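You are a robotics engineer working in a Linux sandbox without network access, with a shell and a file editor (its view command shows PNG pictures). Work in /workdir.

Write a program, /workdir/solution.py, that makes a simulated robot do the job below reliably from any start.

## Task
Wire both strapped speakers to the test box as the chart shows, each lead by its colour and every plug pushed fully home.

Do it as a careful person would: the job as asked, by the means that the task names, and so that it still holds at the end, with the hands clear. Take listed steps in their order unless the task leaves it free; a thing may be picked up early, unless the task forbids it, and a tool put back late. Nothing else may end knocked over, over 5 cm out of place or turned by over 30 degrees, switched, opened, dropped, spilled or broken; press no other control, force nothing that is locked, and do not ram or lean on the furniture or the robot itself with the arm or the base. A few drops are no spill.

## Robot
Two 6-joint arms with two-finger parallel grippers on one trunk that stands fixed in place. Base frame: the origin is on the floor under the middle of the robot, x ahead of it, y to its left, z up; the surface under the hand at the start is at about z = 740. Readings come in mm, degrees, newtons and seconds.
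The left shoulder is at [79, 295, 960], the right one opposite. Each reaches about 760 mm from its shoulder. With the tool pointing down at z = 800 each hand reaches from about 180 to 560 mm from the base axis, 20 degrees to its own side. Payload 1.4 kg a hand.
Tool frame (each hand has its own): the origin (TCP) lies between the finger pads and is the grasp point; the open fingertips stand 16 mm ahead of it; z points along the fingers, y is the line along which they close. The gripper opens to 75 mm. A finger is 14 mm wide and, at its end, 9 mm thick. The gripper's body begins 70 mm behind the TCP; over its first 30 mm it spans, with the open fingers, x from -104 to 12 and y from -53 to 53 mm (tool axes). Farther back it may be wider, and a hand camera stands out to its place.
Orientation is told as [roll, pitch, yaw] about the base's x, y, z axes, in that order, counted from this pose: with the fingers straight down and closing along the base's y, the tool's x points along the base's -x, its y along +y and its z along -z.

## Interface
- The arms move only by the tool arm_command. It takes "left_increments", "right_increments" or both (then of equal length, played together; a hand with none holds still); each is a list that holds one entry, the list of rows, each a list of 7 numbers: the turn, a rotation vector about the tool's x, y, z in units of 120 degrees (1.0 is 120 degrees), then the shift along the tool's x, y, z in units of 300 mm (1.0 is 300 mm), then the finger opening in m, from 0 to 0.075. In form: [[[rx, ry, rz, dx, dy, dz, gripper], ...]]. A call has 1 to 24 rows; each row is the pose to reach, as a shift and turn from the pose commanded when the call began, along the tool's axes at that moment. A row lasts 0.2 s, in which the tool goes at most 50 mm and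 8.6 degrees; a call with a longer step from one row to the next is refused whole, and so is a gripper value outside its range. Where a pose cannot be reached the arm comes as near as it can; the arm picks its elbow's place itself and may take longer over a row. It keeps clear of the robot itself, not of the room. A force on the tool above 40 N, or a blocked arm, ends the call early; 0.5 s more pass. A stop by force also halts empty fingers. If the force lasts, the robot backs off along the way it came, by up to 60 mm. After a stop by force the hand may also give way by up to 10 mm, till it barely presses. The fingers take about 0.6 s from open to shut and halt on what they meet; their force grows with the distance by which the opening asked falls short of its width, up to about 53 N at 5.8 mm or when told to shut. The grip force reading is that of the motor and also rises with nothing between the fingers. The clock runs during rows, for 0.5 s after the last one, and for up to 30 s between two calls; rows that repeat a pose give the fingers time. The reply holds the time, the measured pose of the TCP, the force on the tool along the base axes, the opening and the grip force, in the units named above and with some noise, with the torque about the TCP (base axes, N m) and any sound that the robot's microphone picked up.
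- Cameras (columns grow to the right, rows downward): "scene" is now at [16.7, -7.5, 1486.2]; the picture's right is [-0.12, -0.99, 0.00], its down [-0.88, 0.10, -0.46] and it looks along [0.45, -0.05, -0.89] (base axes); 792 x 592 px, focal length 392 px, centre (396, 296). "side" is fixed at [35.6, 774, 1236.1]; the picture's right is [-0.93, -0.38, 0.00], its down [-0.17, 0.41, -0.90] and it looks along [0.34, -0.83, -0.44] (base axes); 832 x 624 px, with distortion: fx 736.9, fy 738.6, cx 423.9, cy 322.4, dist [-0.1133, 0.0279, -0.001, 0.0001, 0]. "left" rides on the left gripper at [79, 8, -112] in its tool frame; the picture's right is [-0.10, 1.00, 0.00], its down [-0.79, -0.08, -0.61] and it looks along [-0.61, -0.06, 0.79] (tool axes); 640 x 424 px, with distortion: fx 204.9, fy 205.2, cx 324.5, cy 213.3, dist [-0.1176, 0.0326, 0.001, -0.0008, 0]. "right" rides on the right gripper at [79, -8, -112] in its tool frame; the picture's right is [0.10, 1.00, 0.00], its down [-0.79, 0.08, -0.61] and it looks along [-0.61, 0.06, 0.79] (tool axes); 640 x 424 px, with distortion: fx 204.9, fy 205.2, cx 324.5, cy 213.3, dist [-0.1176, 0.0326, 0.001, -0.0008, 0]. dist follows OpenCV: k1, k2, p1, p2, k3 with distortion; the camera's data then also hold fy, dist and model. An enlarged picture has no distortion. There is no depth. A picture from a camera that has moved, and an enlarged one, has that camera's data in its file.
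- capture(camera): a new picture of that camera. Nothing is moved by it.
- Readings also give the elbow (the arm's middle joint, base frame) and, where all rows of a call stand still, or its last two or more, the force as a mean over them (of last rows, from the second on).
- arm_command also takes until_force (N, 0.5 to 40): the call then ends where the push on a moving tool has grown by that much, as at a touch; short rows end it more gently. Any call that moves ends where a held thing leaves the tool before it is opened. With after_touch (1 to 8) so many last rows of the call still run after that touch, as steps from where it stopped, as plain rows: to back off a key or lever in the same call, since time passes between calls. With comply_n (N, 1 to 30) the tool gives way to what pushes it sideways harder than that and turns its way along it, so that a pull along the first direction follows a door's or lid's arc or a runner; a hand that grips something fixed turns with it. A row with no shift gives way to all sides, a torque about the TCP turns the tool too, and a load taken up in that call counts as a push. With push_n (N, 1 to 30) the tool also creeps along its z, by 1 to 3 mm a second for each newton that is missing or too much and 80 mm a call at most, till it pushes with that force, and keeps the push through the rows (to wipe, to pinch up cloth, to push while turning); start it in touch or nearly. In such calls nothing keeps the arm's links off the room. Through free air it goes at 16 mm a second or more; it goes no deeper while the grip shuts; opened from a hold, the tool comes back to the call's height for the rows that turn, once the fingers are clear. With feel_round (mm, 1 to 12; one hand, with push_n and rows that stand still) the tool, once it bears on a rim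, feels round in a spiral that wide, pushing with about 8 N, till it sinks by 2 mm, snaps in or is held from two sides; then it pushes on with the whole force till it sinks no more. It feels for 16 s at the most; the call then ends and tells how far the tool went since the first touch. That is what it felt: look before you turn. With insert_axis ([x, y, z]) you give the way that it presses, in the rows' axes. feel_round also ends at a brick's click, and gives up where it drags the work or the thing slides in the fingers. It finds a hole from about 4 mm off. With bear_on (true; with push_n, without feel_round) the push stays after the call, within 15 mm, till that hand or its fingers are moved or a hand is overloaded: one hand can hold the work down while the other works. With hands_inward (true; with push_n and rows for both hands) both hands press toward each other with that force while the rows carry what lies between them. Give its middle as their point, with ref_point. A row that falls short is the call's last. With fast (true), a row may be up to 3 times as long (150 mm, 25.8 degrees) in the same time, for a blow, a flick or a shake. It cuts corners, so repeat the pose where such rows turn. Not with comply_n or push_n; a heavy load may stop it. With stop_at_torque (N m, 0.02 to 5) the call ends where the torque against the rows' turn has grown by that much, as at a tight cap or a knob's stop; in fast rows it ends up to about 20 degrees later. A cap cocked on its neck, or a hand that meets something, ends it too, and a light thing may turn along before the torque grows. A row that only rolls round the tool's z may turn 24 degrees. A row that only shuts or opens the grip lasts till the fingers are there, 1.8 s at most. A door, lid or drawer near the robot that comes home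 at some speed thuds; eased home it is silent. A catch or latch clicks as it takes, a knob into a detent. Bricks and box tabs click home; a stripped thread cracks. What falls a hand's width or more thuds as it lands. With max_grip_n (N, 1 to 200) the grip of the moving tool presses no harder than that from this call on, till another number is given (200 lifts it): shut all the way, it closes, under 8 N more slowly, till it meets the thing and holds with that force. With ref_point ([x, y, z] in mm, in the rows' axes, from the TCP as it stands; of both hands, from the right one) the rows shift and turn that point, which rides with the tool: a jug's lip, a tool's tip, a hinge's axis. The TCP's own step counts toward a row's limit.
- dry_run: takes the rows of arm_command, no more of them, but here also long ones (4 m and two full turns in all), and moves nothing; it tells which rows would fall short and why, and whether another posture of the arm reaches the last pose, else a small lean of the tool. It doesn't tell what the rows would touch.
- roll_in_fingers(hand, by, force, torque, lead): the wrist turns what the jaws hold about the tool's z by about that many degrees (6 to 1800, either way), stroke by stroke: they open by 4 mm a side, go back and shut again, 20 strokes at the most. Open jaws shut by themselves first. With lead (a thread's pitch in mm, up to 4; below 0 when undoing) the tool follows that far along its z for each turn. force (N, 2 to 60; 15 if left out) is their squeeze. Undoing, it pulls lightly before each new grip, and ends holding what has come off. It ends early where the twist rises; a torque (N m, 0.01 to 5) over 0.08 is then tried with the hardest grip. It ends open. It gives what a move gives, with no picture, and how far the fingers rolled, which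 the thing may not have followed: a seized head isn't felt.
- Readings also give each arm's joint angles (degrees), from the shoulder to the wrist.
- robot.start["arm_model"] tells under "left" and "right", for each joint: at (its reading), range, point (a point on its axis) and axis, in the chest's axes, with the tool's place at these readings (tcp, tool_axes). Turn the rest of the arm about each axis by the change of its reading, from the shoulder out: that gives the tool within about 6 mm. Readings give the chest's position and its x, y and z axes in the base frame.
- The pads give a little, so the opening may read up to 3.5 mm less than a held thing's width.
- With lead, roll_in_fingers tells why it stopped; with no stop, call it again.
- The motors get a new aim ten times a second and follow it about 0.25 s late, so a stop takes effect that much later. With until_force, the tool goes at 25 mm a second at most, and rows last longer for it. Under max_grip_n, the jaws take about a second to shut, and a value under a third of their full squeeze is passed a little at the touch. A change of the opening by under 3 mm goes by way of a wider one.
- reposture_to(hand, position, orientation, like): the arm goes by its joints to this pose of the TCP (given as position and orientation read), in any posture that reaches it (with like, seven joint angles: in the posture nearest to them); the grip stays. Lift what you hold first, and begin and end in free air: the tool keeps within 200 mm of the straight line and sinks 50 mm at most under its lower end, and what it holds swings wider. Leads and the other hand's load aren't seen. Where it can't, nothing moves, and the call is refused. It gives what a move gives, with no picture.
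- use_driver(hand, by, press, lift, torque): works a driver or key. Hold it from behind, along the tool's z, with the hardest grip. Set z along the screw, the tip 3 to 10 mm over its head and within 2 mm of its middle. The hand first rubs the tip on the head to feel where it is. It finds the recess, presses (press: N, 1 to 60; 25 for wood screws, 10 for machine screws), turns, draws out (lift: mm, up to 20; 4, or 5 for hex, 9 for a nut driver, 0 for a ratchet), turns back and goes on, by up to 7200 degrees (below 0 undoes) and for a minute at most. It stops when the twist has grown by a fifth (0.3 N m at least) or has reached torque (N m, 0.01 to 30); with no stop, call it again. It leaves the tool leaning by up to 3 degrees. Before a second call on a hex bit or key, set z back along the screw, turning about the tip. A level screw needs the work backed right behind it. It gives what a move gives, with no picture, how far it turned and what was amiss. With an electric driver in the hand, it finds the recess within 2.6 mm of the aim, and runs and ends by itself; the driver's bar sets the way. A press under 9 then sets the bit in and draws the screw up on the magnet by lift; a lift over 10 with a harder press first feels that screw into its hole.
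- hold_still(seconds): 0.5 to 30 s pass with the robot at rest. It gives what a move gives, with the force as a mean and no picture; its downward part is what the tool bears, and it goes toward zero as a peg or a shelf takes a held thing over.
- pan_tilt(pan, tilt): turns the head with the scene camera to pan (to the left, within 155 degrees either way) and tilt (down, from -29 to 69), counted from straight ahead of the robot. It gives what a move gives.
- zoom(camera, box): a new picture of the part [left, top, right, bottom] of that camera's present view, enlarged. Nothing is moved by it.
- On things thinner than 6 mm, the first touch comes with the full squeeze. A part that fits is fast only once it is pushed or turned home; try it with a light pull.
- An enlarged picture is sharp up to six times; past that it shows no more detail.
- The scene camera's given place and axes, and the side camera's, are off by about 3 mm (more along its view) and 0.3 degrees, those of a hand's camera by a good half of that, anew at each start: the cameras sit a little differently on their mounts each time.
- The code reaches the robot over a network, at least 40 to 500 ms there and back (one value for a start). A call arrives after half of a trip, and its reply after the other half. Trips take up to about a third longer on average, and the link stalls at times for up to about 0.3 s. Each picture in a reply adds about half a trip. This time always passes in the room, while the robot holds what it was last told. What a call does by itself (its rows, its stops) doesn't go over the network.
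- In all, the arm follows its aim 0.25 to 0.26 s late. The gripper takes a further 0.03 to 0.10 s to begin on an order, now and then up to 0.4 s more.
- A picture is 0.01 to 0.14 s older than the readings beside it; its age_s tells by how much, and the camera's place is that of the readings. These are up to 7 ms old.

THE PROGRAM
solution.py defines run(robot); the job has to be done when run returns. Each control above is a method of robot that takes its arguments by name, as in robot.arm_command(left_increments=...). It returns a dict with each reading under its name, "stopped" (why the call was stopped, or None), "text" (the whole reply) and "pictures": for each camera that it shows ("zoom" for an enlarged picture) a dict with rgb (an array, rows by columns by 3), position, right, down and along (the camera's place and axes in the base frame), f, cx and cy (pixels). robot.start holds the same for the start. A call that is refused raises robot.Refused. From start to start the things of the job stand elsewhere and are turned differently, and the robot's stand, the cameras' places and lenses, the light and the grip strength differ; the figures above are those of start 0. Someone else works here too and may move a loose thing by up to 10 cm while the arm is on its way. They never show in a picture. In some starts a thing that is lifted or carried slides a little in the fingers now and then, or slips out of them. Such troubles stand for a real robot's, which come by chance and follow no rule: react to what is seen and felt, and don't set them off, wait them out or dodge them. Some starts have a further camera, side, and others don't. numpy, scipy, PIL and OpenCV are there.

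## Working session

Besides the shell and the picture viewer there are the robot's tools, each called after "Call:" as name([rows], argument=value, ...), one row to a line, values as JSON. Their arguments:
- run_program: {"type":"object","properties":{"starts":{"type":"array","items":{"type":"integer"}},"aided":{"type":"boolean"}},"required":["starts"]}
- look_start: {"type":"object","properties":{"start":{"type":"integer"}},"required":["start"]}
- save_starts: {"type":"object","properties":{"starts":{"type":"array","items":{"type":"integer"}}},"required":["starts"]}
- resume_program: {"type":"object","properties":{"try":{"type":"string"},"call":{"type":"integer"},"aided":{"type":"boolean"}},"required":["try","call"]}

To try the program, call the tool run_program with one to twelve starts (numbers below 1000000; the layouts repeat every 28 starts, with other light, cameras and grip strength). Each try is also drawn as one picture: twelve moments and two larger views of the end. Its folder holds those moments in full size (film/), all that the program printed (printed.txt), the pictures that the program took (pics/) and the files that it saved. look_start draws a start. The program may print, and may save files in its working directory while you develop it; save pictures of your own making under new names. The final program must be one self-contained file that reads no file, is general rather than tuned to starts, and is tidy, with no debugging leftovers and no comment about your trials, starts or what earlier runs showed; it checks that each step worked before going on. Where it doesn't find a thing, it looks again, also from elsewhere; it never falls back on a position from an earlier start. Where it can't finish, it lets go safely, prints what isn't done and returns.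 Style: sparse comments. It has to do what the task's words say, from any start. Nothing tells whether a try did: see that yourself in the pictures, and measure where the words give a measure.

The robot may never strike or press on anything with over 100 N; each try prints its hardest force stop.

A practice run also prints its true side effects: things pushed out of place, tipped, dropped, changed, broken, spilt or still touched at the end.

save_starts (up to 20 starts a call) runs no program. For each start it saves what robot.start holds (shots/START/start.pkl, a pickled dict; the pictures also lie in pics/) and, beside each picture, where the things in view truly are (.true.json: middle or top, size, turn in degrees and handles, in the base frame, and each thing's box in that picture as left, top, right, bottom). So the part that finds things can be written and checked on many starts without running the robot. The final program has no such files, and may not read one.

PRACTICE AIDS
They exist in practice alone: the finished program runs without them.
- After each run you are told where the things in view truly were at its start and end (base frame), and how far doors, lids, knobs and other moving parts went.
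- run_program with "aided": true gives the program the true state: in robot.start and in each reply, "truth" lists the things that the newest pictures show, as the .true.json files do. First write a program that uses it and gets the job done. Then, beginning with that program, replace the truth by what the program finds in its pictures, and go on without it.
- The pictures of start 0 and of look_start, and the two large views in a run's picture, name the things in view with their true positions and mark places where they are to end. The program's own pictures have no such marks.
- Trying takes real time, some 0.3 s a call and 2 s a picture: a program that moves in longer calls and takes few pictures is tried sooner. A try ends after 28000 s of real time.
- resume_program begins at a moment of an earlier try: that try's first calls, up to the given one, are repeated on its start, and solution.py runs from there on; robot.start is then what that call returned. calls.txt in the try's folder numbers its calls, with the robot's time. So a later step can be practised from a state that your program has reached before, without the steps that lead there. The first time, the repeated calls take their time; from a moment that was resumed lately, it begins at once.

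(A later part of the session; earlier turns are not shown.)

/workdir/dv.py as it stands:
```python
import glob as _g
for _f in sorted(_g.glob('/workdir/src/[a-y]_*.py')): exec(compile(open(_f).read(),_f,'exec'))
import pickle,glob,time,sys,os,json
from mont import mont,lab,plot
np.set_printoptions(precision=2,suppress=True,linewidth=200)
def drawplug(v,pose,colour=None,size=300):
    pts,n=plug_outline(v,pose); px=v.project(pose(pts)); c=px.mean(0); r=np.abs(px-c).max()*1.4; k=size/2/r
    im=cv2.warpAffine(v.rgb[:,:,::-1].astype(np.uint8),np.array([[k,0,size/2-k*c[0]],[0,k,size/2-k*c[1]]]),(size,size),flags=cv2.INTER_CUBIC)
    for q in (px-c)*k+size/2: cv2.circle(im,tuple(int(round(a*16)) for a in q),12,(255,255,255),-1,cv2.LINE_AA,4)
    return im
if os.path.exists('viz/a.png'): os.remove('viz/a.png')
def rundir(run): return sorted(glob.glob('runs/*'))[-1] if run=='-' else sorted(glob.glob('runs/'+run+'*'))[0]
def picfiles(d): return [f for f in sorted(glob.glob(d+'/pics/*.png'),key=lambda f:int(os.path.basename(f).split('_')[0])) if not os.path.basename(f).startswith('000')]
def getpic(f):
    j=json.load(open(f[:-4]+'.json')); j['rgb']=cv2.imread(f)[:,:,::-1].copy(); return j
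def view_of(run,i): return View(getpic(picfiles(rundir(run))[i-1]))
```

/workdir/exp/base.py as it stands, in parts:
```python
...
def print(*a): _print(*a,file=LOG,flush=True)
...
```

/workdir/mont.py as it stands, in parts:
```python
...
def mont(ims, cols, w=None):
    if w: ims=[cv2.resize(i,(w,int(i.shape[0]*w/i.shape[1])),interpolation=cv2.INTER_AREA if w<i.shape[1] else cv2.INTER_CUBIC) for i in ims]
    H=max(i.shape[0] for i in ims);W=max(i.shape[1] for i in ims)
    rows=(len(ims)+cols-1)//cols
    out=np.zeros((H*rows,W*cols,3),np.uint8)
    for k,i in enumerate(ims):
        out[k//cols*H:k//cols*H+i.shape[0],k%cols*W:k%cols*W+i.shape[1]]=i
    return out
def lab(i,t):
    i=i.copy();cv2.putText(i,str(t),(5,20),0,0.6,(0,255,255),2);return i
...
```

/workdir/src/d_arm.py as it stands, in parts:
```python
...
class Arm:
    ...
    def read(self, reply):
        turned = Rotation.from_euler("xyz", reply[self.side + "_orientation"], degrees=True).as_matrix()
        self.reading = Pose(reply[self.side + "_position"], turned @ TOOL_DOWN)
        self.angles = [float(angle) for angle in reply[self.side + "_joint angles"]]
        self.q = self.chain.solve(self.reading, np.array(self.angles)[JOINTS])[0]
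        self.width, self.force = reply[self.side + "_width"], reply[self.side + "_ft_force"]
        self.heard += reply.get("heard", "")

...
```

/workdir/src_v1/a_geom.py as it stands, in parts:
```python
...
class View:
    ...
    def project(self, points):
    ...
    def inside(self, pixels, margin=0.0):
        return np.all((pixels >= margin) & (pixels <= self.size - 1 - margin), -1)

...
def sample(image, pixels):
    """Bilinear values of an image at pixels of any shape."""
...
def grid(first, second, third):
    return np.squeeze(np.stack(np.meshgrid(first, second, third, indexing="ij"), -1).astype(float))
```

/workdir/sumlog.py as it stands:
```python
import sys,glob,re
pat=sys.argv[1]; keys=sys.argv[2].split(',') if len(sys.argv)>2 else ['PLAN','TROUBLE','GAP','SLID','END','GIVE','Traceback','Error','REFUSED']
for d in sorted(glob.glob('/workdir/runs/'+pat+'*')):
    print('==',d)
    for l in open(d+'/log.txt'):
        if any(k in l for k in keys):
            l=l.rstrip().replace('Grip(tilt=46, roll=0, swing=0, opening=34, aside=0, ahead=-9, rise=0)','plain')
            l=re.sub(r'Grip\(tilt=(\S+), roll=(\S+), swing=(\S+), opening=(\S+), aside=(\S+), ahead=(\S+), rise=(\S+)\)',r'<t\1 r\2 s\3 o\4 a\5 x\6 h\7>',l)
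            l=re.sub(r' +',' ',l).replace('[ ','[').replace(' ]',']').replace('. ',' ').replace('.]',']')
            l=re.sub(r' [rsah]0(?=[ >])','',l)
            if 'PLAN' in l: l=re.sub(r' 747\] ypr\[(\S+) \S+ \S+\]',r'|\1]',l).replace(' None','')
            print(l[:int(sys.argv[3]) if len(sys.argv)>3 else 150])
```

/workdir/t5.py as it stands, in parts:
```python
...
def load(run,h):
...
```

View /workdir/viz/a.png

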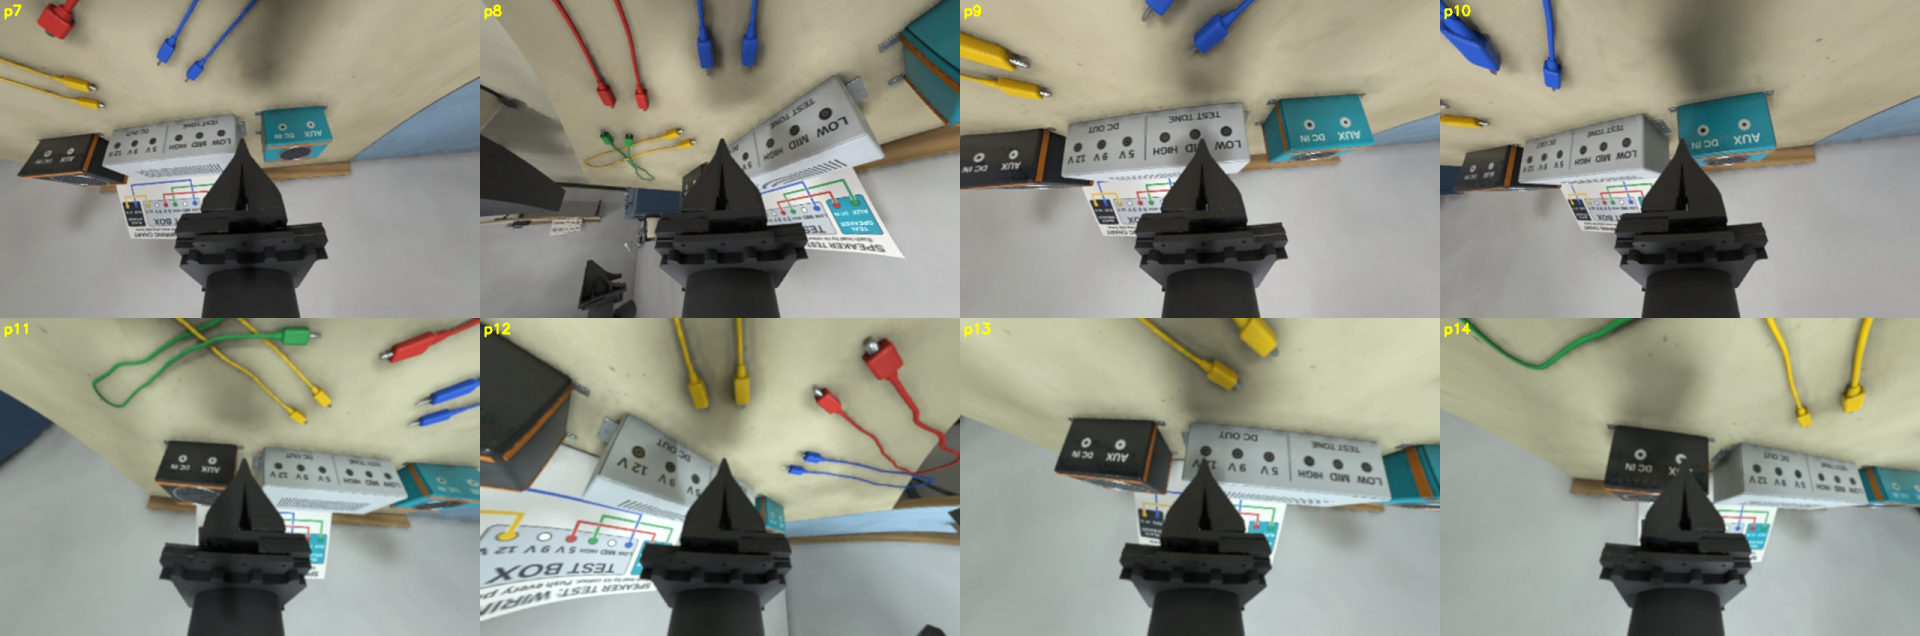

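```bash
cd /workdir; for s in 29 31 35; do echo == $s; grep SURVEY runs/019_start$s/log.txt | sed -E 's/ +/ /g; s/seated.*home//' | cut -c1-190 | awk 'NR<=2 || NR%2==0'; done; python - <<'E'
import pickle,numpy as np
L=pickle.load(open('layouts.pkl','rb'))
print(type(L), list(L.items())[0] if isinstance(L,dict) else L[0])
E
```

```text
== 29
[49 p16] SURVEY  [] r(246,99|-102) r(292,109|-94) y(324,-29|83) y(280,-25|83) g(264,42|123) g(227,18|123) b(382,115|-59) b(346,88|-54)
[84 p26] SURVEY  [2] r(246,99|-102) r(292,109|-94) y(324,-29|83) y(280,-25|82) g(264,42|123) g(227,18|123) b(346,88|-54)
[147 p41] SURVEY  [2, 7] r(246,100|-100) r(277,98|-93) y(280,-24|84) g(264,42|123) g(227,18|123) b(374,34|-37)
[226 p63] SURVEY  [2, 7, 8, 9] r(272,-58|-117) r(242,-35|-147) g(236,-62|142) g(201,-34|121)
[307 p84] SURVEY  [1, 2, 5, 7, 8, 9] g(236,-63|142) g(200,-34|122)
[387 p98] SURVEY  [1, 2, 4, 5, 7, 8, 9] g(199,-33|108)
[572 p104] SURVEY  [1, 2, 4, 5, 7, 8, 9] g(199,-33|108)
== 31
[49 p16] SURVEY  [] r(229,157|-103) y(384,-125|75) y(343,-112|75) g(229,-87|102) g(273,-80|101) b(386,61|-114) b(346,78|-114)
[82 p21] SURVEY  [] r(229,157|-103) y(384,-125|75) y(343,-112|75) g(229,-87|102) g(273,-80|101) b(346,78|-113) b(304,153|-153)
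[160 p42] SURVEY  [2, 7] r(229,157|-103) y(386,-123|95) g(229,-87|102) g(270,-76|96) b(263,151|-162)
[224 p59] SURVEY  [2, 7, 9] r(229,157|-103) g(229,-87|102) g(270,-76|97) b(263,151|-162)
[303 p74] SURVEY  [2, 4, 7, 9] r(229,157|-103) r(235,170|57) g(235,-10|41) b(287,220|-45)
[387 p90] SURVEY  [2, 4, 7, 8, 9] r(228,157|-102) r(233,170|67) g(236,-10|41)
[436 p101] SURVEY  [2, 4, 7, 8, 9] r(309,158|-112) g(241,-19|29)
[495 p116] SURVEY  [1, 2, 4, 7, 8, 9] g(306,-204|-63)
[581 p138] SURVEY  [0, 1, 2, 4, 7, 8, 9] r(180,163|-102)
== 35
[50 p16] SURVEY  [] r(225,26|-116) y(289,-57|76) y(247,-46|75) g(249,-163|89) g(205,-160|90) b(331,13|-124) b(368,-11|-124)
[81 p21] SURVEY  [] r(220,18|-123) y(247,-46|75) y(289,-57|76) g(249,-163|89) g(205,-161|90) b(331,13|-124) b(274,168|-174)
[149 p38] SURVEY  [2] r(220,18|-123) y(247,-46|75) y(289,-57|76) g(249,-163|89) g(205,-161|90) b(260,163|-158)
[212 p50] SURVEY  [2] r(220,17|-126) r(226,29|73) y(247,-46|75) y(289,-57|75) g(249,-163|89) g(205,-161|90) b(382,13|-52)
[261 p60] SURVEY  [2] r(220,17|-125) r(226,29|74) y(289,-57|76) y(247,-46|75) g(249,-163|89) g(205,-161|90) b(362,21|-25)
[370 p87] SURVEY  [2, 7, 8] r(252,-0|-107) r(254,13|90) y(247,-46|75) g(261,-165|102) g(205,-160|90)
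[444 p105] SURVEY  [2, 4, 7, 8] r(255,-2|-107) r(258,8|72) y(247,-46|76) g(204,-159|84)
[524 p128] SURVEY  [2, 4, 5, 7, 8, 9] 
<class 'dict'> (0, [('red', array([248.,   9., 747.]), -106.69924423399362), ('red', array([291.,  -7., 747.]), -111.80140948635182), ('yellow', array([393., -16., 747.]), 97.76516601842533), ('yellow', array([437., -11., 747.]), 97.76516601842533), ('green', array([247., -99., 747.]), 90.0), ('green', array([ 291., -100.,  747.]), 90.0), ('blue', array([386.,  65., 747.]), -48.366460663429805), ('blue', array([427.,  89., 747.]), -48.366460663429805)])
```

```bash
cd /workdir; python - <<'E'
import pickle,numpy as np
L=pickle.load(open('layouts.pkl','rb'))
for k,v in L.items():
    print(k,' '.join('%s(%.0f,%.0f|%.0f)'%(c[0],p[0],p[1],y) for c,p,y in v if p[0]<245))
E
python - <<'E'
import os; os.chdir('/workdir')
exec(open('dv.py').read())
ims=[]
for run,ps in (('019_start31',[15,16,110,111]),('019_start35',[15,16,127,128])):
    F=picfiles(rundir(run)); ims+=[lab(cv2.imread(F[p-1]),run[4:]+' p%d'%p) for p in ps]
print([i.shape for i in ims])
cv2.imwrite('viz/a.png',mont(ims,4,480))
E
```

```text
0 
1 r(242,99|-103) g(222,20|123)
2 
3 r(182,166|-101) r(225,157|-100) g(226,-85|102)
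4 
5 
6 
7 r(191,45|-118) r(231,26|-115) g(211,-159|90)
8 
9 
10 
11 
12 
13 r(233,160|-98)
14 
15 
16 r(229,104|-118) g(219,-149|60)
17 g(209,-118|75) g(235,-140|83)
18 
19 
20 
21 
22 
23 
24 
25 r(235,-58|-77)
26 
27 
[(592, 792, 3), (592, 792, 3), (592, 792, 3), (592, 792, 3), (592, 792, 3), (592, 792, 3), (592, 792, 3), (592, 792, 3)]
```

View /workdir/viz/a.png

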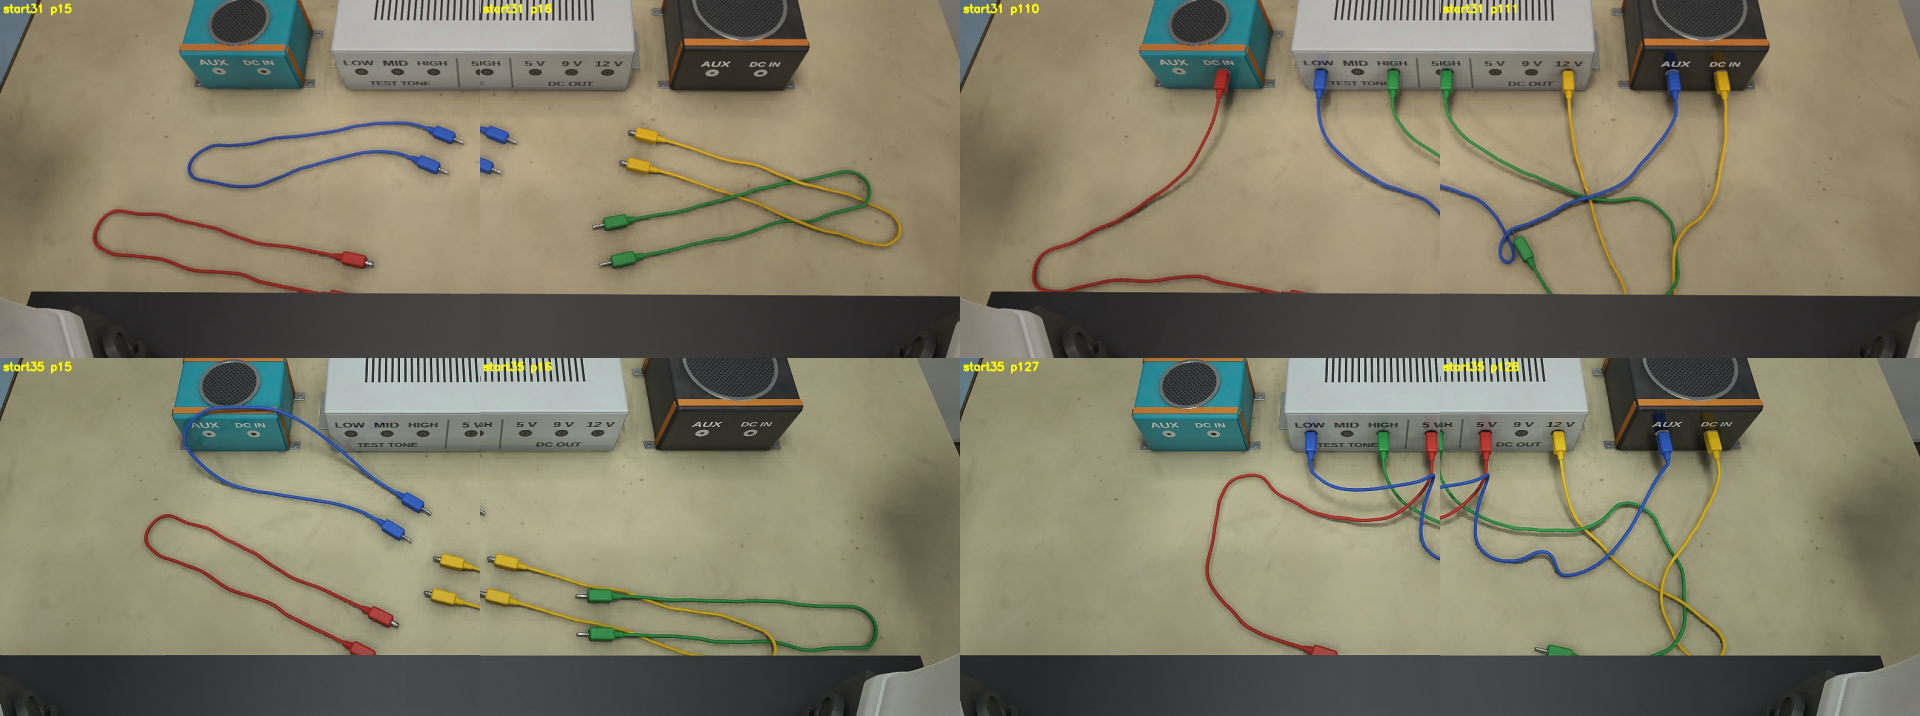

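```bash
cd /workdir; python sumlog.py 019 PLAN,TROUBLE,END,GIVE,REFUSED,Traceback,SLID 150 | awk '/^==/{p=0} /start(28|32|47|54)$/{p=1} p' | cut -c1-150
```

```text
== /workdir/runs/019_start28
[50 p16] PLAN blue [422 91.5|-50.3] left plain 2
[92 p28] PLAN yellow [432.8 -10.8|97] right <t23 o34 x-2> [336.5 -40|90]
[113 p33] PLAN yellow [389.2 -16.4|97.4] right plain 7
[158 p43] PLAN blue [374.7 67.4|-51.7] left plain [366.5 20|-30]
[180 p48] PLAN blue [368.6 18.9|-39.4] right plain 8
[221 p60] PLAN yellow [328.2 -29.8|102.3] right <t46 o13 x-34 h0.0> [381.5 0|75]
[247 p64] PLAN yellow [380.6 0|78.5] right plain 9
[281 p74] PLAN red [303.2 -40.3|-116.4] left <t46 o34 x-9 h5> 5
[320 p85] PLAN green [288.2 -101.8|89.3] right plain 4
[359 p95] PLAN red [275.3 -71.3|-109] left <t46 o34 x-2> [321.5 -140|-90]
[384 p102] PLAN red [323.8 -137.4|-90] left plain 1
[437 p113] PLAN green [240.4 -97|68] right <t23 o34 x-2> [336.5 20|30]
[459 p118] PLAN green [334.3 16.7|28.8] left plain 0
[505 p137] END real 1241 cpu 99 sim None
== /workdir/runs/019_start32
[49 p16] PLAN yellow [479.8 5.4|66.4] right plain 7
[145 p26] PLAN blue [506.7 131.7|-97.5] left <t46 r9 s20 o25 x-9> [430.1 -60|0]
[171 p32] PLAN blue [465.4 121.9|-56.9] left <t46 o34 x-2> [430.1 80|-30]
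[191 p37] PLAN blue [430.6 78.7|-30.3] left plain 2
[283 p47] PLAN green [475.9 -138.7|97.7] right <t23 o34 x-9> [385.1 20|-15]
[309 p53] PLAN yellow [439.4 22.6|66.1] right <t46 o34 x7> [400.1 80|90]
[335 p59] PLAN yellow [399.9 78.3|90.4] right <t46 o34 x7> [460.1 60|60]
[360 p66] PLAN yellow [459.9 60.2|60.2] right <t46 o34 x-9 h5> 9
[398 p77] PLAN green [423 -131|48.4] right <t46 o25 x-9> 4
[417 p85] SLID [-1.3 0.7 0.5] ypr[1.7 4 -0.1] 0.47
[437 p89] SLID [-1.3 0.7 0.3] ypr[1.5 3 -0.7] 0.35
[437 p89] TROUBLE the green plug has shifted in the fingers
[454 p91] PLAN green [469.1 26.4|1.1] left plain 0
[476 p100] SLID [-0.4 0.2 -0.3] ypr[0.2 -8.1 -0] 0.47
[496 p102] PLAN yellow [528.2 -106.1|-99.1] left <t46 o20 x-106 h0.0> [400.1 -120|-90]
[521 p106] PLAN yellow [449.2 -103.8|-82.3] left <t46 o34 x-9 h5> 7
[545 p116] SLID [1.9 -0.2 3.3] ypr[-0.2 -7.6 -0.4] 0.54
[567 p118] PLAN yellow [519.6 -72.9|-11.8] right plain 7
[590 p128] SLID [-0.6 0.9 3.5] ypr[0.7 6.8 0] 0.44
[609 p132] SLID [0.2 0.9 -3] ypr[0.5 7.4 -0.3] 0.56
[623 p134] SLID [0.2 0.9 -2.9] ypr[0.6 7.5 -0.3] 0.53
[638 p136] SLID [0.2 0.9 -3] ypr[0.7 7.7 -0.2] 0.53
[652 p138] SLID [0.2 0.9 -3] ypr[0.7 8 -0.2] 0.52
[676 p140] TROUBLE the yellow plug doesn't enter 12 V
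[694 p142] PLAN yellow [479.1 -14.7|46] right plain 7
[737 p154] PLAN blue [492.8 -158.4|-20.5] right plain 8
[777 p164] PLAN red [351.2 60.8|-104.9] left <t46 o13 x-106 h0.0> [460.1 40|-60]
[792 p166] TROUBLE the fingers shut to 0.0 mm, not on the red cord
[803 p168] PLAN green [304.9 -15|-177.1] left <t23 s20 o34 x-2> [325.1 -60|-90]
[828 p173] PLAN yellow [534.5 233.1|-9.4] left <t46 o13 x-106 h0.0> [430.1 -200|-60]
[855 p177] PLAN yellow [505.2 -35.2|40.3] left <t46 o20 x-76 h0.0> [460.1 0|30]
[880 p181] PLAN yellow [485.7 -11.9|18.7] right plain 7
[918 p192] PLAN yellow [422.9 11|82.1] right <t46 o25 x-9> 9
[961 p204] PLAN red [350.9 60.7|-105.5] left <t46 o13 x-76 h0.0> [430.1 -20|-75]
[976 p206] TROUBLE the fingers shut to 0.0 mm, not on the red cord
[986 p208] PLAN red [352.3 60.4|-99.6] left <t46 o20 x-106 h0.0> [430.1 -20|-75]
[1001 p210] TROUBLE the fingers shut to 0.0 mm, not on the red cord
[1008 p212] PLAN green [321 -55.9|-109.5] left plain 4
[1048 p222] PLAN red [349.3 61|-102.4] left <t46 o20 x-34 h0.0> [385.1 -20|-90]
[1071 p226] PLAN red [386.2 -21.6|-90.4] left plain 5
[1125 p240] PLAN red [331.9 49.7|-82] left plain 1
[1144 p248] SLID [-0.4 -0.3 0.4] ypr[-0.2 0.1 0.4] 0.51
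[1168 p258] END real 2502 cpu 248 sim None
== /workdir/runs/019_start47
[91 p16] PLAN blue [453.2 -53.2|-108.2] right <t46 r-9 s180 o34 x-2> [272.7 20|-90]
[117 p22] PLAN blue [411.4 -40|-108.1] left <t23 o34 x-2> [407.7 -100|-15]
[141 p27] PLAN yellow [451 -251.5|100] right <t46 r-9 s-20 o34 x-2> [347.7 -260|45]
[164 p33] PLAN yellow [406.8 -256.3|79.5] right plain 7
[202 p44] PLAN yellow [329.4 -164.6|90.5] right plain 9
[226 p54] SLID [-0.8 3.1 -0.5] ypr[1.3 -1.1 -0] 0.57
[242 p56] PLAN blue [413.5 -113.8|-41.3] left plain 2
[281 p67] PLAN red [347.8 -65.5|-100.4] left plain 5
[316 p77] PLAN red [302.5 -60.9|-84.5] left plain 1
[352 p87] PLAN green [289.4 -222.8|57.8] right plain 4
[391 p97] PLAN green [252.2 -180.3|-13.4] right <t0 o34 x-2> [347.7 -220|-15]
[413 p102] PLAN green [349.8 -218.8|-34.6] left plain 0
[495 p118] PLAN blue [169.4 96.9|179.1] left <t0 s180 o13 x-106 h0.0> [272.7 200|90]
[504 p120] TROUBLE the fingers shut to 0.7 mm, not on the blue cord
[550 p126] PLAN blue [168.6 94.6|180] left <t0 s180 o13 x-76 h0.0> [272.7 200|90]
[600 p134] PLAN blue [167.8 93.5|177.8] left <t0 s180 o13 x-76 h0.0> [272.7 180|90]
[639 p138] PLAN blue [219.2 212.8|158] right <t46 o20 x-76 h0.0> [272.7 260|90]
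[642 p139] TROUBLE the blue cord isn't where it was
[669 p141] PLAN blue [219.3 212.8|157.9] right <t46 r9 s-20 o34 x-2> [272.7 260|90]
[693 p147] PLAN blue [265.3 247.8|88.7] right plain 8
[718 p157] SLID [1.8 3.1 1.5] ypr[0.7 -7.1 0.5] 0.63
[738 p159] PLAN blue [461.2 -337|11.9] right plain 8
[785 p179] END real 1645 cpu 170 sim None
== /workdir/runs/019_start54
[49 p16] PLAN yellow [503.6 66.7|74.1] right plain 7
[86 p27] PLAN yellow [460.4 77.1|74] right plain 9
[126 p38] PLAN blue [448.4 200.3|-63.1] left plain 2
[177 p48] PLAN blue [488.6 219.7|-66.4] left plain [429.7 60|30]
[200 p54] PLAN blue [440.8 58.2|-5] right plain 8
[241 p64] PLAN red [345.7 58.6|-95.9] left <t46 o20 x-52 h0.0> [414.7 60|-75]
[268 p68] PLAN red [415.6 59.4|-81.5] left plain 5
[288 p77] SLID [-0.5 1.5 -2.4] ypr[0.3 0 -0.2] 0.55
[308 p79] PLAN red [333.9 26.4|-70.1] left plain 1
[351 p89] PLAN green [338.8 -116.3|92.5] right <t46 o20 x-76 h0.0> [429.7 -20|15]
[378 p93] PLAN green [425.2 3|32.5] right <t46 o13 x-76 h0.0> [369.7 40|60]
[409 p97] PLAN green [393.6 5.2|11.8] right <t46 o13 x-76 h0.0> [354.7 60|45]
[437 p101] PLAN green [361.8 33.8|0.6] right <t46 o13 x-34 h0.0> [354.7 100|30]
[462 p105] PLAN green [351.9 96|10.3] left plain 4
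[498 p115] PLAN green [371.5 12|-2] left <t46 o34 x-9 h5> 0
[510 p120] TROUBLE the fingers shut to 5.3 mm, not on the green plug
[520 p122] PLAN green [385.8 13.9|6.8] right <t46 o20 x-76 h0.0> [369.7 100|45]
[545 p126] PLAN green [392 62.9|44.9] left <t46 o25 x-9 h5> 0
[567 p135] SLID [-0.2 1.6 -2.6] ypr[-0.5 -0.9 -0] 0.6
[585 p139] SLID [-0.5 1.5 -4.2] ypr[0.1 -10.6 0.1] 0.57
[610 p149] END real 1348 cpu 122 sim None
```

```bash
cd /workdir; python - <<'E'
import pickle,numpy as np,json
st,log,moves=pickle.load(open('runs/019_start32/rec.pkl','rb'))
for i,(n,k,o) in enumerate(log):
    if isinstance(o,dict) and o.get('truth') and i>45:
        print(i,n,json.dumps(o['truth'])[:1800]); break
print(set(k for n,kk,o in log if isinstance(o,dict) for k in o))
import collections
for s in (28,29,31,32,35,38,41,45,47,49,51,54):
    st,log,moves=pickle.load(open(f'runs/019_start{s}/rec.pkl','rb'))
    print(s,[(i+1,o['heard']) for i,(n,k,o) in enumerate(log) if isinstance(o,dict) and o.get('heard') and o['heard']!='snap'],[(i+1,o['stopped'][:90]) for i,(n,k,o) in enumerate(log) if isinstance(o,dict) and o.get('stopped')])
E
```

```text
46 zoom [{"name": "green audio lead", "centre": [480.0, -307.0, 743.0], "corners": [[484.0, -157.0, 747.0], [440.0, -163.0, 747.0], [476.0, -438.0, 742.0], [512.0, -440.0, 742.0]], "top_z": 747.0}, {"name": "green audio plug", "centre": [437.0, -139.0, 747.0], "size": [14.0, 14.0, 52.0], "yaw": 93.0, "tilt": 90, "foot_top_z": [740.0, 754.0]}, {"name": "green audio plug", "centre": [481.0, -134.0, 747.0], "size": [14.0, 14.0, 52.0], "yaw": -21.0, "tilt": 90, "foot_top_z": [740.0, 754.0]}, {"name": "blue audio lead", "centre": [510.0, 309.0, 743.0], "corners": [[510.0, 445.0, 742.0], [478.0, 165.0, 747.0], [514.0, 157.0, 747.0], [541.0, 436.0, 742.0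]], "top_z": 747.0}, {"name": "blue audio plug", "centre": [476.0, 141.0, 747.0], "size": [14.0, 14.0, 52.0], "yaw": 102.0, "tilt": 90, "foot_top_z": [740.0, 754.0]}, {"name": "blue audio plug", "centre": [511.0, 133.0, 747.0], "size": [14.0, 14.0, 52.0], "yaw": 85.0, "tilt": 90, "foot_top_z": [740.0, 754.0]}, {"name": "red power lead", "centre": [431.0, 216.0, 744.0], "corners": [[479.0, 336.0, 746.0], [333.0, 99.0, 747.0], [370.0, 82.0, 747.0], [512.0, 319.0, 747.0]], "top_z": 747.0}, {"name": "red power plug", "centre": [321.0, 81.0, 747.0], "size": [14.0, 14.0, 48.0], "yaw": 61.0, "tilt": 90, "foot_top_z": [740.0, 754.0]}, {"name": "red power plug", "centre": [360.0, 63.0, 747.0], "size": [14.0, 14.0, 48.0], "yaw": 148.0, "tilt": 90, "foot_top_z": [740.0, 754.0]}, {"name": "yellow power lead", "centre": [405.0, -139.0, 744.0], "corners": [[436.0, 6.0, 747.0], [338.0, -237.0, 742.0], [390.0, -258.0, 742.0], [477.0, -11.0, 747.0]], "top_z": 750.0}, {"name": "yellow power plug", "centre": [445.0, 26.0, 747.0], "size": [14.0, 14.0, 48.0], "yaw": 65.0, "tilt": 90, "foot_top_z": [740.0, 754.0]}, {"name": "yellow power plug", "centre": [4
{'right_elbow', 'right_width', 'stopped in row 6 (right hand)', 'left_position', 'right_position', '2.17 times; it has an f, cx and cy of its own', 'text', 'right_ft_torque', 'left_ft_torque', 'left_width', '5.24 times; it has an f, cx and cy of its own', '3.74 times; it has an f, cx and cy of its own', '4.85 times; it has an f, cx and cy of its own', '3.67 times; it has an f, cx and cy of its own', '3.66 times; it has an f, cx and cy of its own', 'left_mean force', '1.81 times; it has an f, cx and cy of its own', '2.77 times; it has an f, cx and cy of its own', '3.77 times; it has an f, cx and cy of its own', '2.20 times; it has an f, cx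 and cy of its own', '3.70 times; it has an f, cx and cy of its own', 'right_joint angles', 'every row is in reach', '3.81 times; it has an f, cx and cy of its own', 'left_joint angles', '5.98 times; it has an f, cx and cy of its own', 'truth', 'heard', '3.76 times; it has an f, cx and cy of its own', '4.40 times; it has an f, cx and cy of its own', 'stopped in row 15 (left hand)', 'right_orientation', '2.16 times; it has an f, cx and cy of its own', '4.34 times; it has an f, cx and cy of its own', '3.79 times; it has an f, cx and cy of its own', '4.91 times; it has an f, cx and cy of its own', 'left_ft_force', '4.35 times; it has an f, cx and cy of its own', 'stopped', '4.36 times; it has an f, cx and cy of its own', '4.87 times; it has an f, cx and cy of its own', '3.78 times; it has an f, cx and cy of its own', '3.69 times; it has an f, cx and cy of its own', 'pictures', '4.86 times; it has an f, cx and cy of its own', 'left_gripper_force', 'left hand would fall short', 'right_gripper_force', 'head pan, tilt', '3.83 times; it has an f, cx and cy of its own', '4.90 times; it has an f, cx and cy of its own', '3.75 times; it has an f, cx and cy of its own', 'right hand out of reach, approached as far as the arm can', 'taken', '5.28 times; it has an f, cx and cy of its own', 'right_mean force', 'time_s', 'chest position', '4.89 times; it has an f, cx and cy of its own', "left joints allow a turn about the tool's z of", 'chest axes', '2.15 times; it has an f, cx and cy of its own', 'stops so far', '4.39 times; it has an f, cx and cy of its own', 'right_ft_force', "right joints allow a turn about the tool's z of", '2.21 times; it has an f, cx and cy of its own', 'left_orientation', '4.38 times; it has an f, cx and cy of its own', '2.87 times; it has an f, cx and cy of its own',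 '4.88 times; it has an f, cx and cy of its own', 'left_elbow', '6.00 times; it has an f, cx and cy of its own'}
28 [] []
29 [] []
31 [] []
32 [(468, 'pop, pop'), (872, 'pop')] [(425, 'stopped in row 6 (right hand): the arm was blocked; the commanded pose is now the measured'), (559, 'stopped in row 15 (left hand): the force on the tool passed its limit at 40 N (the reading')]
35 [(210, 'thud')] [(380, 'stopped in row 1 (right hand): the force on the tool passed its limit at 40 N (the reading'), (388, 'stopped in row 9 (right hand): the arm was blocked; the commanded pose is now the measured'), (493, 'stopped in row 2 (right hand): the force on the tool passed its limit at 40 N (the reading')]
38 [] []
41 [] []
45 [] [(312, 'stopped in row 7 (right hand): the force on the tool passed its limit at 40 N (the reading')]
47 [] [(359, 'stopped in row 2 (right hand): the force on the tool passed its limit at 40 N (the reading')]
49 [] [(122, 'stopped in row 11 (left hand): the force on the tool passed its limit at 48 N (the reading')]
51 [] []
54 [] [(426, 'stopped in row 2 (right hand): the force on the tool passed its limit at 40 N (the reading')]
```

```bash
cd /workdir; cat > sh.sh <<'E'
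#!/bin/bash
# sh.sh RUN a b [w]
awk -v a=$2 -v b=$3 '{n=substr($1,2)+0} n>=a && n<=b' runs/$1/log.txt | grep -v -E '\] (learn|sockets|  way)' | sed -E "s/ +/ /g; s/\[ /[/g; s/ \]/]/g; s/lag \[[^]]*\] //; s/, 'insert_axis.*\}/}/; s/stopped in row/STOP/; s/\(the readings.*//; s/; the commanded.*//" | cut -c1-${4:-170}
E
chmod +x sh.sh; echo 35; ./sh.sh 019_start35 376 388; ./sh.sh 019_start35 490 495;  ./sh.sh 019_start35 203 212; echo 47; ./sh.sh 019_start47 356 361; echo 54; ./sh.sh 019_start54 422 428; echo 32; ./sh.sh 019_start32 417 437;  ./sh.sh 019_start32 464 470
```

```text
35
[376 p89] mv r [261.6 -180.4 778.5] ypr[100.6 46. 0.9] F [-0.2, 0.3, 3.4] w 33.2 
[377 p89] mv r [263.1 -180.1 778.3] ypr[101.3 45.9 -0.1] F [1.7, -1.1, -3.7] w 33.2 
[378 p89] mv r [262.9 -178.5 764.7] ypr[102.3 45.9 -0.8] F [0.8, -2.1, 2.5] w 33.2 
[379 p90] plug low [-1.23 0.6 -0.05] [-2. 0.8 0.2] ypr[0.1 -1.2 2.5] 0.64
[380 p90] mv r [263.9 -178.3 766.6] ypr[102. 46.4 -0.9] F [2.0, -1.8, 0.0] w 22.7 STOP 1 (right hand): the force on the tool passed its limit at 40 N 
[381 p90] mv r [264.3 -178.2 766.5] ypr[102.1 46.4 -1.] F [-0.3, 0.3, 1.3] w 12.5 
[382 p90] mv r [262.1 -179.3 820.] ypr[101.4 46.3 -0.] F [0.1, -0.6, -4.6] w 12.5 
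[383 p90] mv r [354.9 -82.8 791.8] ypr[10. 43.7 -19.] F [3.0, -8.4, 4.4] w 12.5 
[385 p91] mv r [360.3 -79.6 779.4] ypr[9. 44.2 -17.9] F [0.9, -21.1, 6.0] w 12.5 
[387 p93] disc (array([-0. , 0.85, 0.83]), np.float64(8.112482294165474))
[388 p93] mv r [366.1 -96.6 782.5] ypr[12.5 41.5 -23.2] F [-0.2, -3.3, 1.3] w 12.5 STOP 9 (right hand): the arm was blocked
[388 p93] TROUBLE the right arm was stopped: STOP 9 (right hand): the arm was blocked
[490 p119] plug [-1.9 -0.5 0.3] ypr[-0.4 -0.4 1.1] 0.98 0.93
[491 p119] mv r [247.6 -67. 771.7] ypr[66.1 45.5 0.4] F [3.6, -1.1, 5.8] w 33.2 
[492 p119] mv r [252.6 -64.1 773.5] ypr[65.7 46. -0.] F [-2.3, -0.9, 1.6] w 33.2 
[493 p119] mv r [251.8 -62.9 760.5] ypr[66.1 46.3 -0.2] F [0.9, -0.4, 0.7] w 33.2 STOP 2 (right hand): the force on the tool passed its limit at 40 N 
[494 p119] mv r [251.8 -62.9 760.5] ypr[66.1 46.3 -0.1] F [0.6, -0.5, -0.2] w 33.2 relax 
[495 p120] plug low [-2.21 -0.35 -1.18] [-4. -0.4 -0.6] ypr[0.4 -0.8 1.5] 0.91
[203 p48] mv l [339.7 6.9 821.7] ypr[3.9 45.7 0.2] F [-0.2, 6.2, -0.8] w 12.6 
[204 p48] mv l [343.3 -4.7 776.6] ypr[15. 45.9 0.] F [0.3, 0.3, 3.8] w 12.6 
[205 p48] mv l [342.9 -4.5 760.3] ypr[14.9 45.9 0.2] F [-1.6, 0.5, 4.1] w 12.6 
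[206 p48] mv l [344.7 -3.7 758.8] ypr[14.9 46.1 0.1] F [-3.6, 3.2, 5.7] w 12.6 
[207 p48] mv l [344.8 -4. 759.] ypr[15.2 46.3 -0.3] F [0.5, -3.9, 2.6] w 12.6 
[208 p48] mv l [344.6 -4.4 759.3] ypr[15.1 46.3 -0.3] F [-0.5, -0.9, 0.2] w 25.7 
[209 p48] mv l [341.3 -3. 836.6] ypr[15.3 45.7 0.] F [1.6, 1.0, -4.0] w 25.7 
[210 p48] mv l [262.5 452.4 1019.2] ypr[0.1 -0.1 0.1] F [-5.3, -4.2, -5.4] w 25.7 heard: thud
[212 p50] weak red [226.1 29.1 747.] ypr[73.5 -0. -0.] 0.52 0.46
[212 p50] SURVEY seated [2] home [2] r(220,17|-126) r(226,29|73) y(247,-46|75) y(289,-57|75) g(249,-163|89) g(205,-161|90) b(382,13|-52)
47
[356 p89] plug [2.3 1.4 -0.1] ypr[0.1 0.1 1.2] 0.99 0.93
[357 p89] mv r [276. -236. 772.6] ypr[56.5 45.5 0.4] F [-0.8, -1.5, 5.4] w 33.5 
[358 p89] mv r [279.1 -236.1 773.7] ypr[57.5 46.4 -0.5] F [-2.3, 2.2, 0.4] w 33.5 
[359 p89] mv r [277.5 -235.3 760.4] ypr[56.9 46.3 0.1] F [-0.2, -0.7, 1.8] w 33.5 STOP 2 (right hand): the force on the tool passed its limit at 40 N 
[360 p89] mv r [277.5 -235.4 760.4] ypr[56.9 46.2 0.1] F [-0.2, -0.3, 1.1] w 33.5 relax 
[361 p90] plug low [-0.36 -1.21 -1.45] [-0.6 -1.1 -1.4] ypr[0.1 -0.8 1.] 0.91
54
[422 p99] mv r [321.3 -32.8 760.1] ypr[54.8 46.3 0.1] F [1.0, -1.0, 0.6] w 12.9 relax 
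[423 p99] mv r [321. -32.5 760.] ypr[54.7 46.3 0.3] F [-0.8, -1.3, 1.3] w 2.8 
[424 p99] mv r [319.8 -33.9 820.6] ypr[54.7 45.9 0.4] F [1.6, 0.8, -5.2] w 2.8 
[425 p99] mv r [292.8 -1.1 773.1] ypr[45.5 45.4 0.2] F [0.3, -1.8, 5.9] w 2.8 
[426 p99] mv r [294.3 -1.9 760.6] ypr[44.9 45.6 0.3] F [-0.5, 0.5, -0.3] w 2.8 STOP 2 (right hand): the force on the tool passed its limit at 40 N 
[427 p99] mv r [294.4 -1.9 760.6] ypr[44.9 45.6 0.2] F [-0.4, -0.1, 1.4] w 2.8 relax 
[428 p99] mv r [295.5 -3.4 760.5] ypr[45. 45.6 -0.4] F [-0.4, -0.1, 0.4] w 15.8 
32
[417 p85] held [-1.3 0.5 -0.3] ypr[0.7 -0.3 -0.6] 0.42
[417 p85] SLID [-1.3 0.7 0.5] ypr[1.7 4. -0.1] 0.47
[418 p85] mv r [491.8 57.4 794.9] ypr[-0.5 39.7 -2.5] F [-7.0, -10.6, 1.2] w 12.8 
[419 p85] mv r [498. 58.3 794.7] ypr[-1.2 41.1 -3.2] F [-7.2, -12.2, 0.0] w 12.8 
[420 p85] mv r [498.1 60.2 794.8] ypr[-0.4 41.5 -3.2] F [2.3, -1.3, 0.0] w 12.8 
[421 p85] mv r [496.8 62.1 789.7] ypr[-0.1 41.9 -2.8] F [5.0, 0.3, -0.5] w 12.8 
[422 p85] mv r [493.7 63.2 793.1] ypr[0.1 40.4 -2.8] F [-1.6, -6.1, -0.5] w 12.8 
[422 p85] tip [-8.23 -8.27 -6.62]
[423 p85] mv r [502.2 62.5 794.7] ypr[-1.4 40.6 -1.6] F [-6.6, -11.1, 1.1] w 12.8 
[423 p85] tip [0.29 -9.44 -4.94]
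[424 p85] mv r [502.4 63.7 792.6] ypr[0. 40.4 -2.4] F [-8.3, -12.5, 1.0] w 12.8 
[424 p85] tip [0.53 -7.64 -7.12]
[425 p85] mv r [498.3 47.6 778.2] ypr[1.6 40.6 -5.7] F [-0.3, -1.3, 0.6] w 12.7 STOP 6 (right hand): the arm was blocked
[425 p85] push 2.5 [-3.55 -24.65 -21.29] 
[426 p85] mv r [505. 45.9 772.1] ypr[-2.7 43.7 -0.3] F [1.2, 5.5, -0.6] w 12.7 
[426 p85] push 5 [3.77 -26.16 -25.09] 
[427 p85] mv r [506.2 44.7 772.8] ypr[-2.8 42.6 0.7] F [-4.3, 3.3, -2.1] w 12.7 
[427 p85] push 7.5 [4.76 -26.69 -25.31] 
[428 p85] mv r [508.1 43.4 775.9] ypr[-0.6 38.7 -0.6] F [-18.1, -9.0, 1.8] w 12.7 {'push_n': 8} 
[428 p85] push 8 [5.88 -27.22 -25.04] 
[429 p85] mv r [503. 42.3 774.1] ypr[0.3 37.8 -1.5] F [1.2, 1.7, 0.4] w 12.7 relax 
[430 p85] mv r [490.4 40.9 766.3] ypr[-1.7 42. -0.5] F [3.8, 2.6, -1.7] w 12.7 
[431 p85] mv r [467.3 54.8 782.7] ypr[0.1 41.3 -4.1] F [-0.4, -3.0, -2.9] w 12.7 
[433 p87] disc None
[434 p87] mv r [482. 58.8 796.2] ypr[-0.6 41.4 -3.] F [-7.0, -10.3, -0.2] w 12.7 
[435 p87] mv r [488.7 61.5 796.5] ypr[-0.2 41.1 -3.] F [-11.8, -15.7, 0.3] w 12.7 
[437 p89] held [-1.3 0.6 0.3] ypr[1.6 3.3 -0.5] 0.33
[437 p89] SLID [-1.3 0.7 0.3] ypr[1.5 3. -0.7] 0.35
[437 p89] TROUBLE the green plug has shifted in the fingers
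[464 p94] mv l [452.7 24.7 761.] ypr[1.3 46.1 -0.3] F [1.2, -1.3, 0.8] w 33.8 
[465 p95] plug low [-0.49 -0.65 -0.7] [-0.4 -1.1 -0.8] ypr[-0.2 -9.2 0.4] 0.57
[466 p95] mv l [452. 24.9 760.5] ypr[1.4 46. -0.1] F [2.3, -1.1, 2.5] w 12.6 
[467 p95] mv l [454.6 23.4 820.4] ypr[1.4 46.1 -0.1] F [0.1, 0.7, -3.8] w 12.6 
[468 p95] mv l [464.6 336. 799.6] ypr[1.1 45.8 -2.4] F [-0.3, 1.0, 2.6] w 12.6 heard: pop, pop
[470 p96] mv l [462.5 340.7 785.7] ypr[-0.5 45.7 0.6] F [-0.1, 0.3, 3.9] w 12.6 
```

```bash
cd /workdir; cat > sv.py <<'E'
# sv.py RUN "p list" cols w : stitched survey views (p = second picture of the survey), warped on the table plane
exec(open('dv.py').read())
run=sys.argv[1]; ims=[]
for p in eval(sys.argv[2]):
    V=[view_of(run,p-1),view_of(run,p)]
    plane=grid(np.arange(640,160,-1.),np.arange(520,-520,-1.),745)
    out=np.zeros(plane.shape,np.float32)
    for v in V:
        px=v.project(plane); m=v.inside(px); out[m]=sample(v.rgb,px)[m]
    ims.append(lab(out[:,:,::-1].astype(np.uint8).copy(),f'{run[4:]} p{p}'))
cv2.imwrite('viz/a.png',mont(ims,int(sys.argv[3]),int(sys.argv[4])))
E
python sv.py 019_start32 "[16,47,53,59,66,77,91,102,142,164,168,173]" 3 640
```

```text
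(no output)
```

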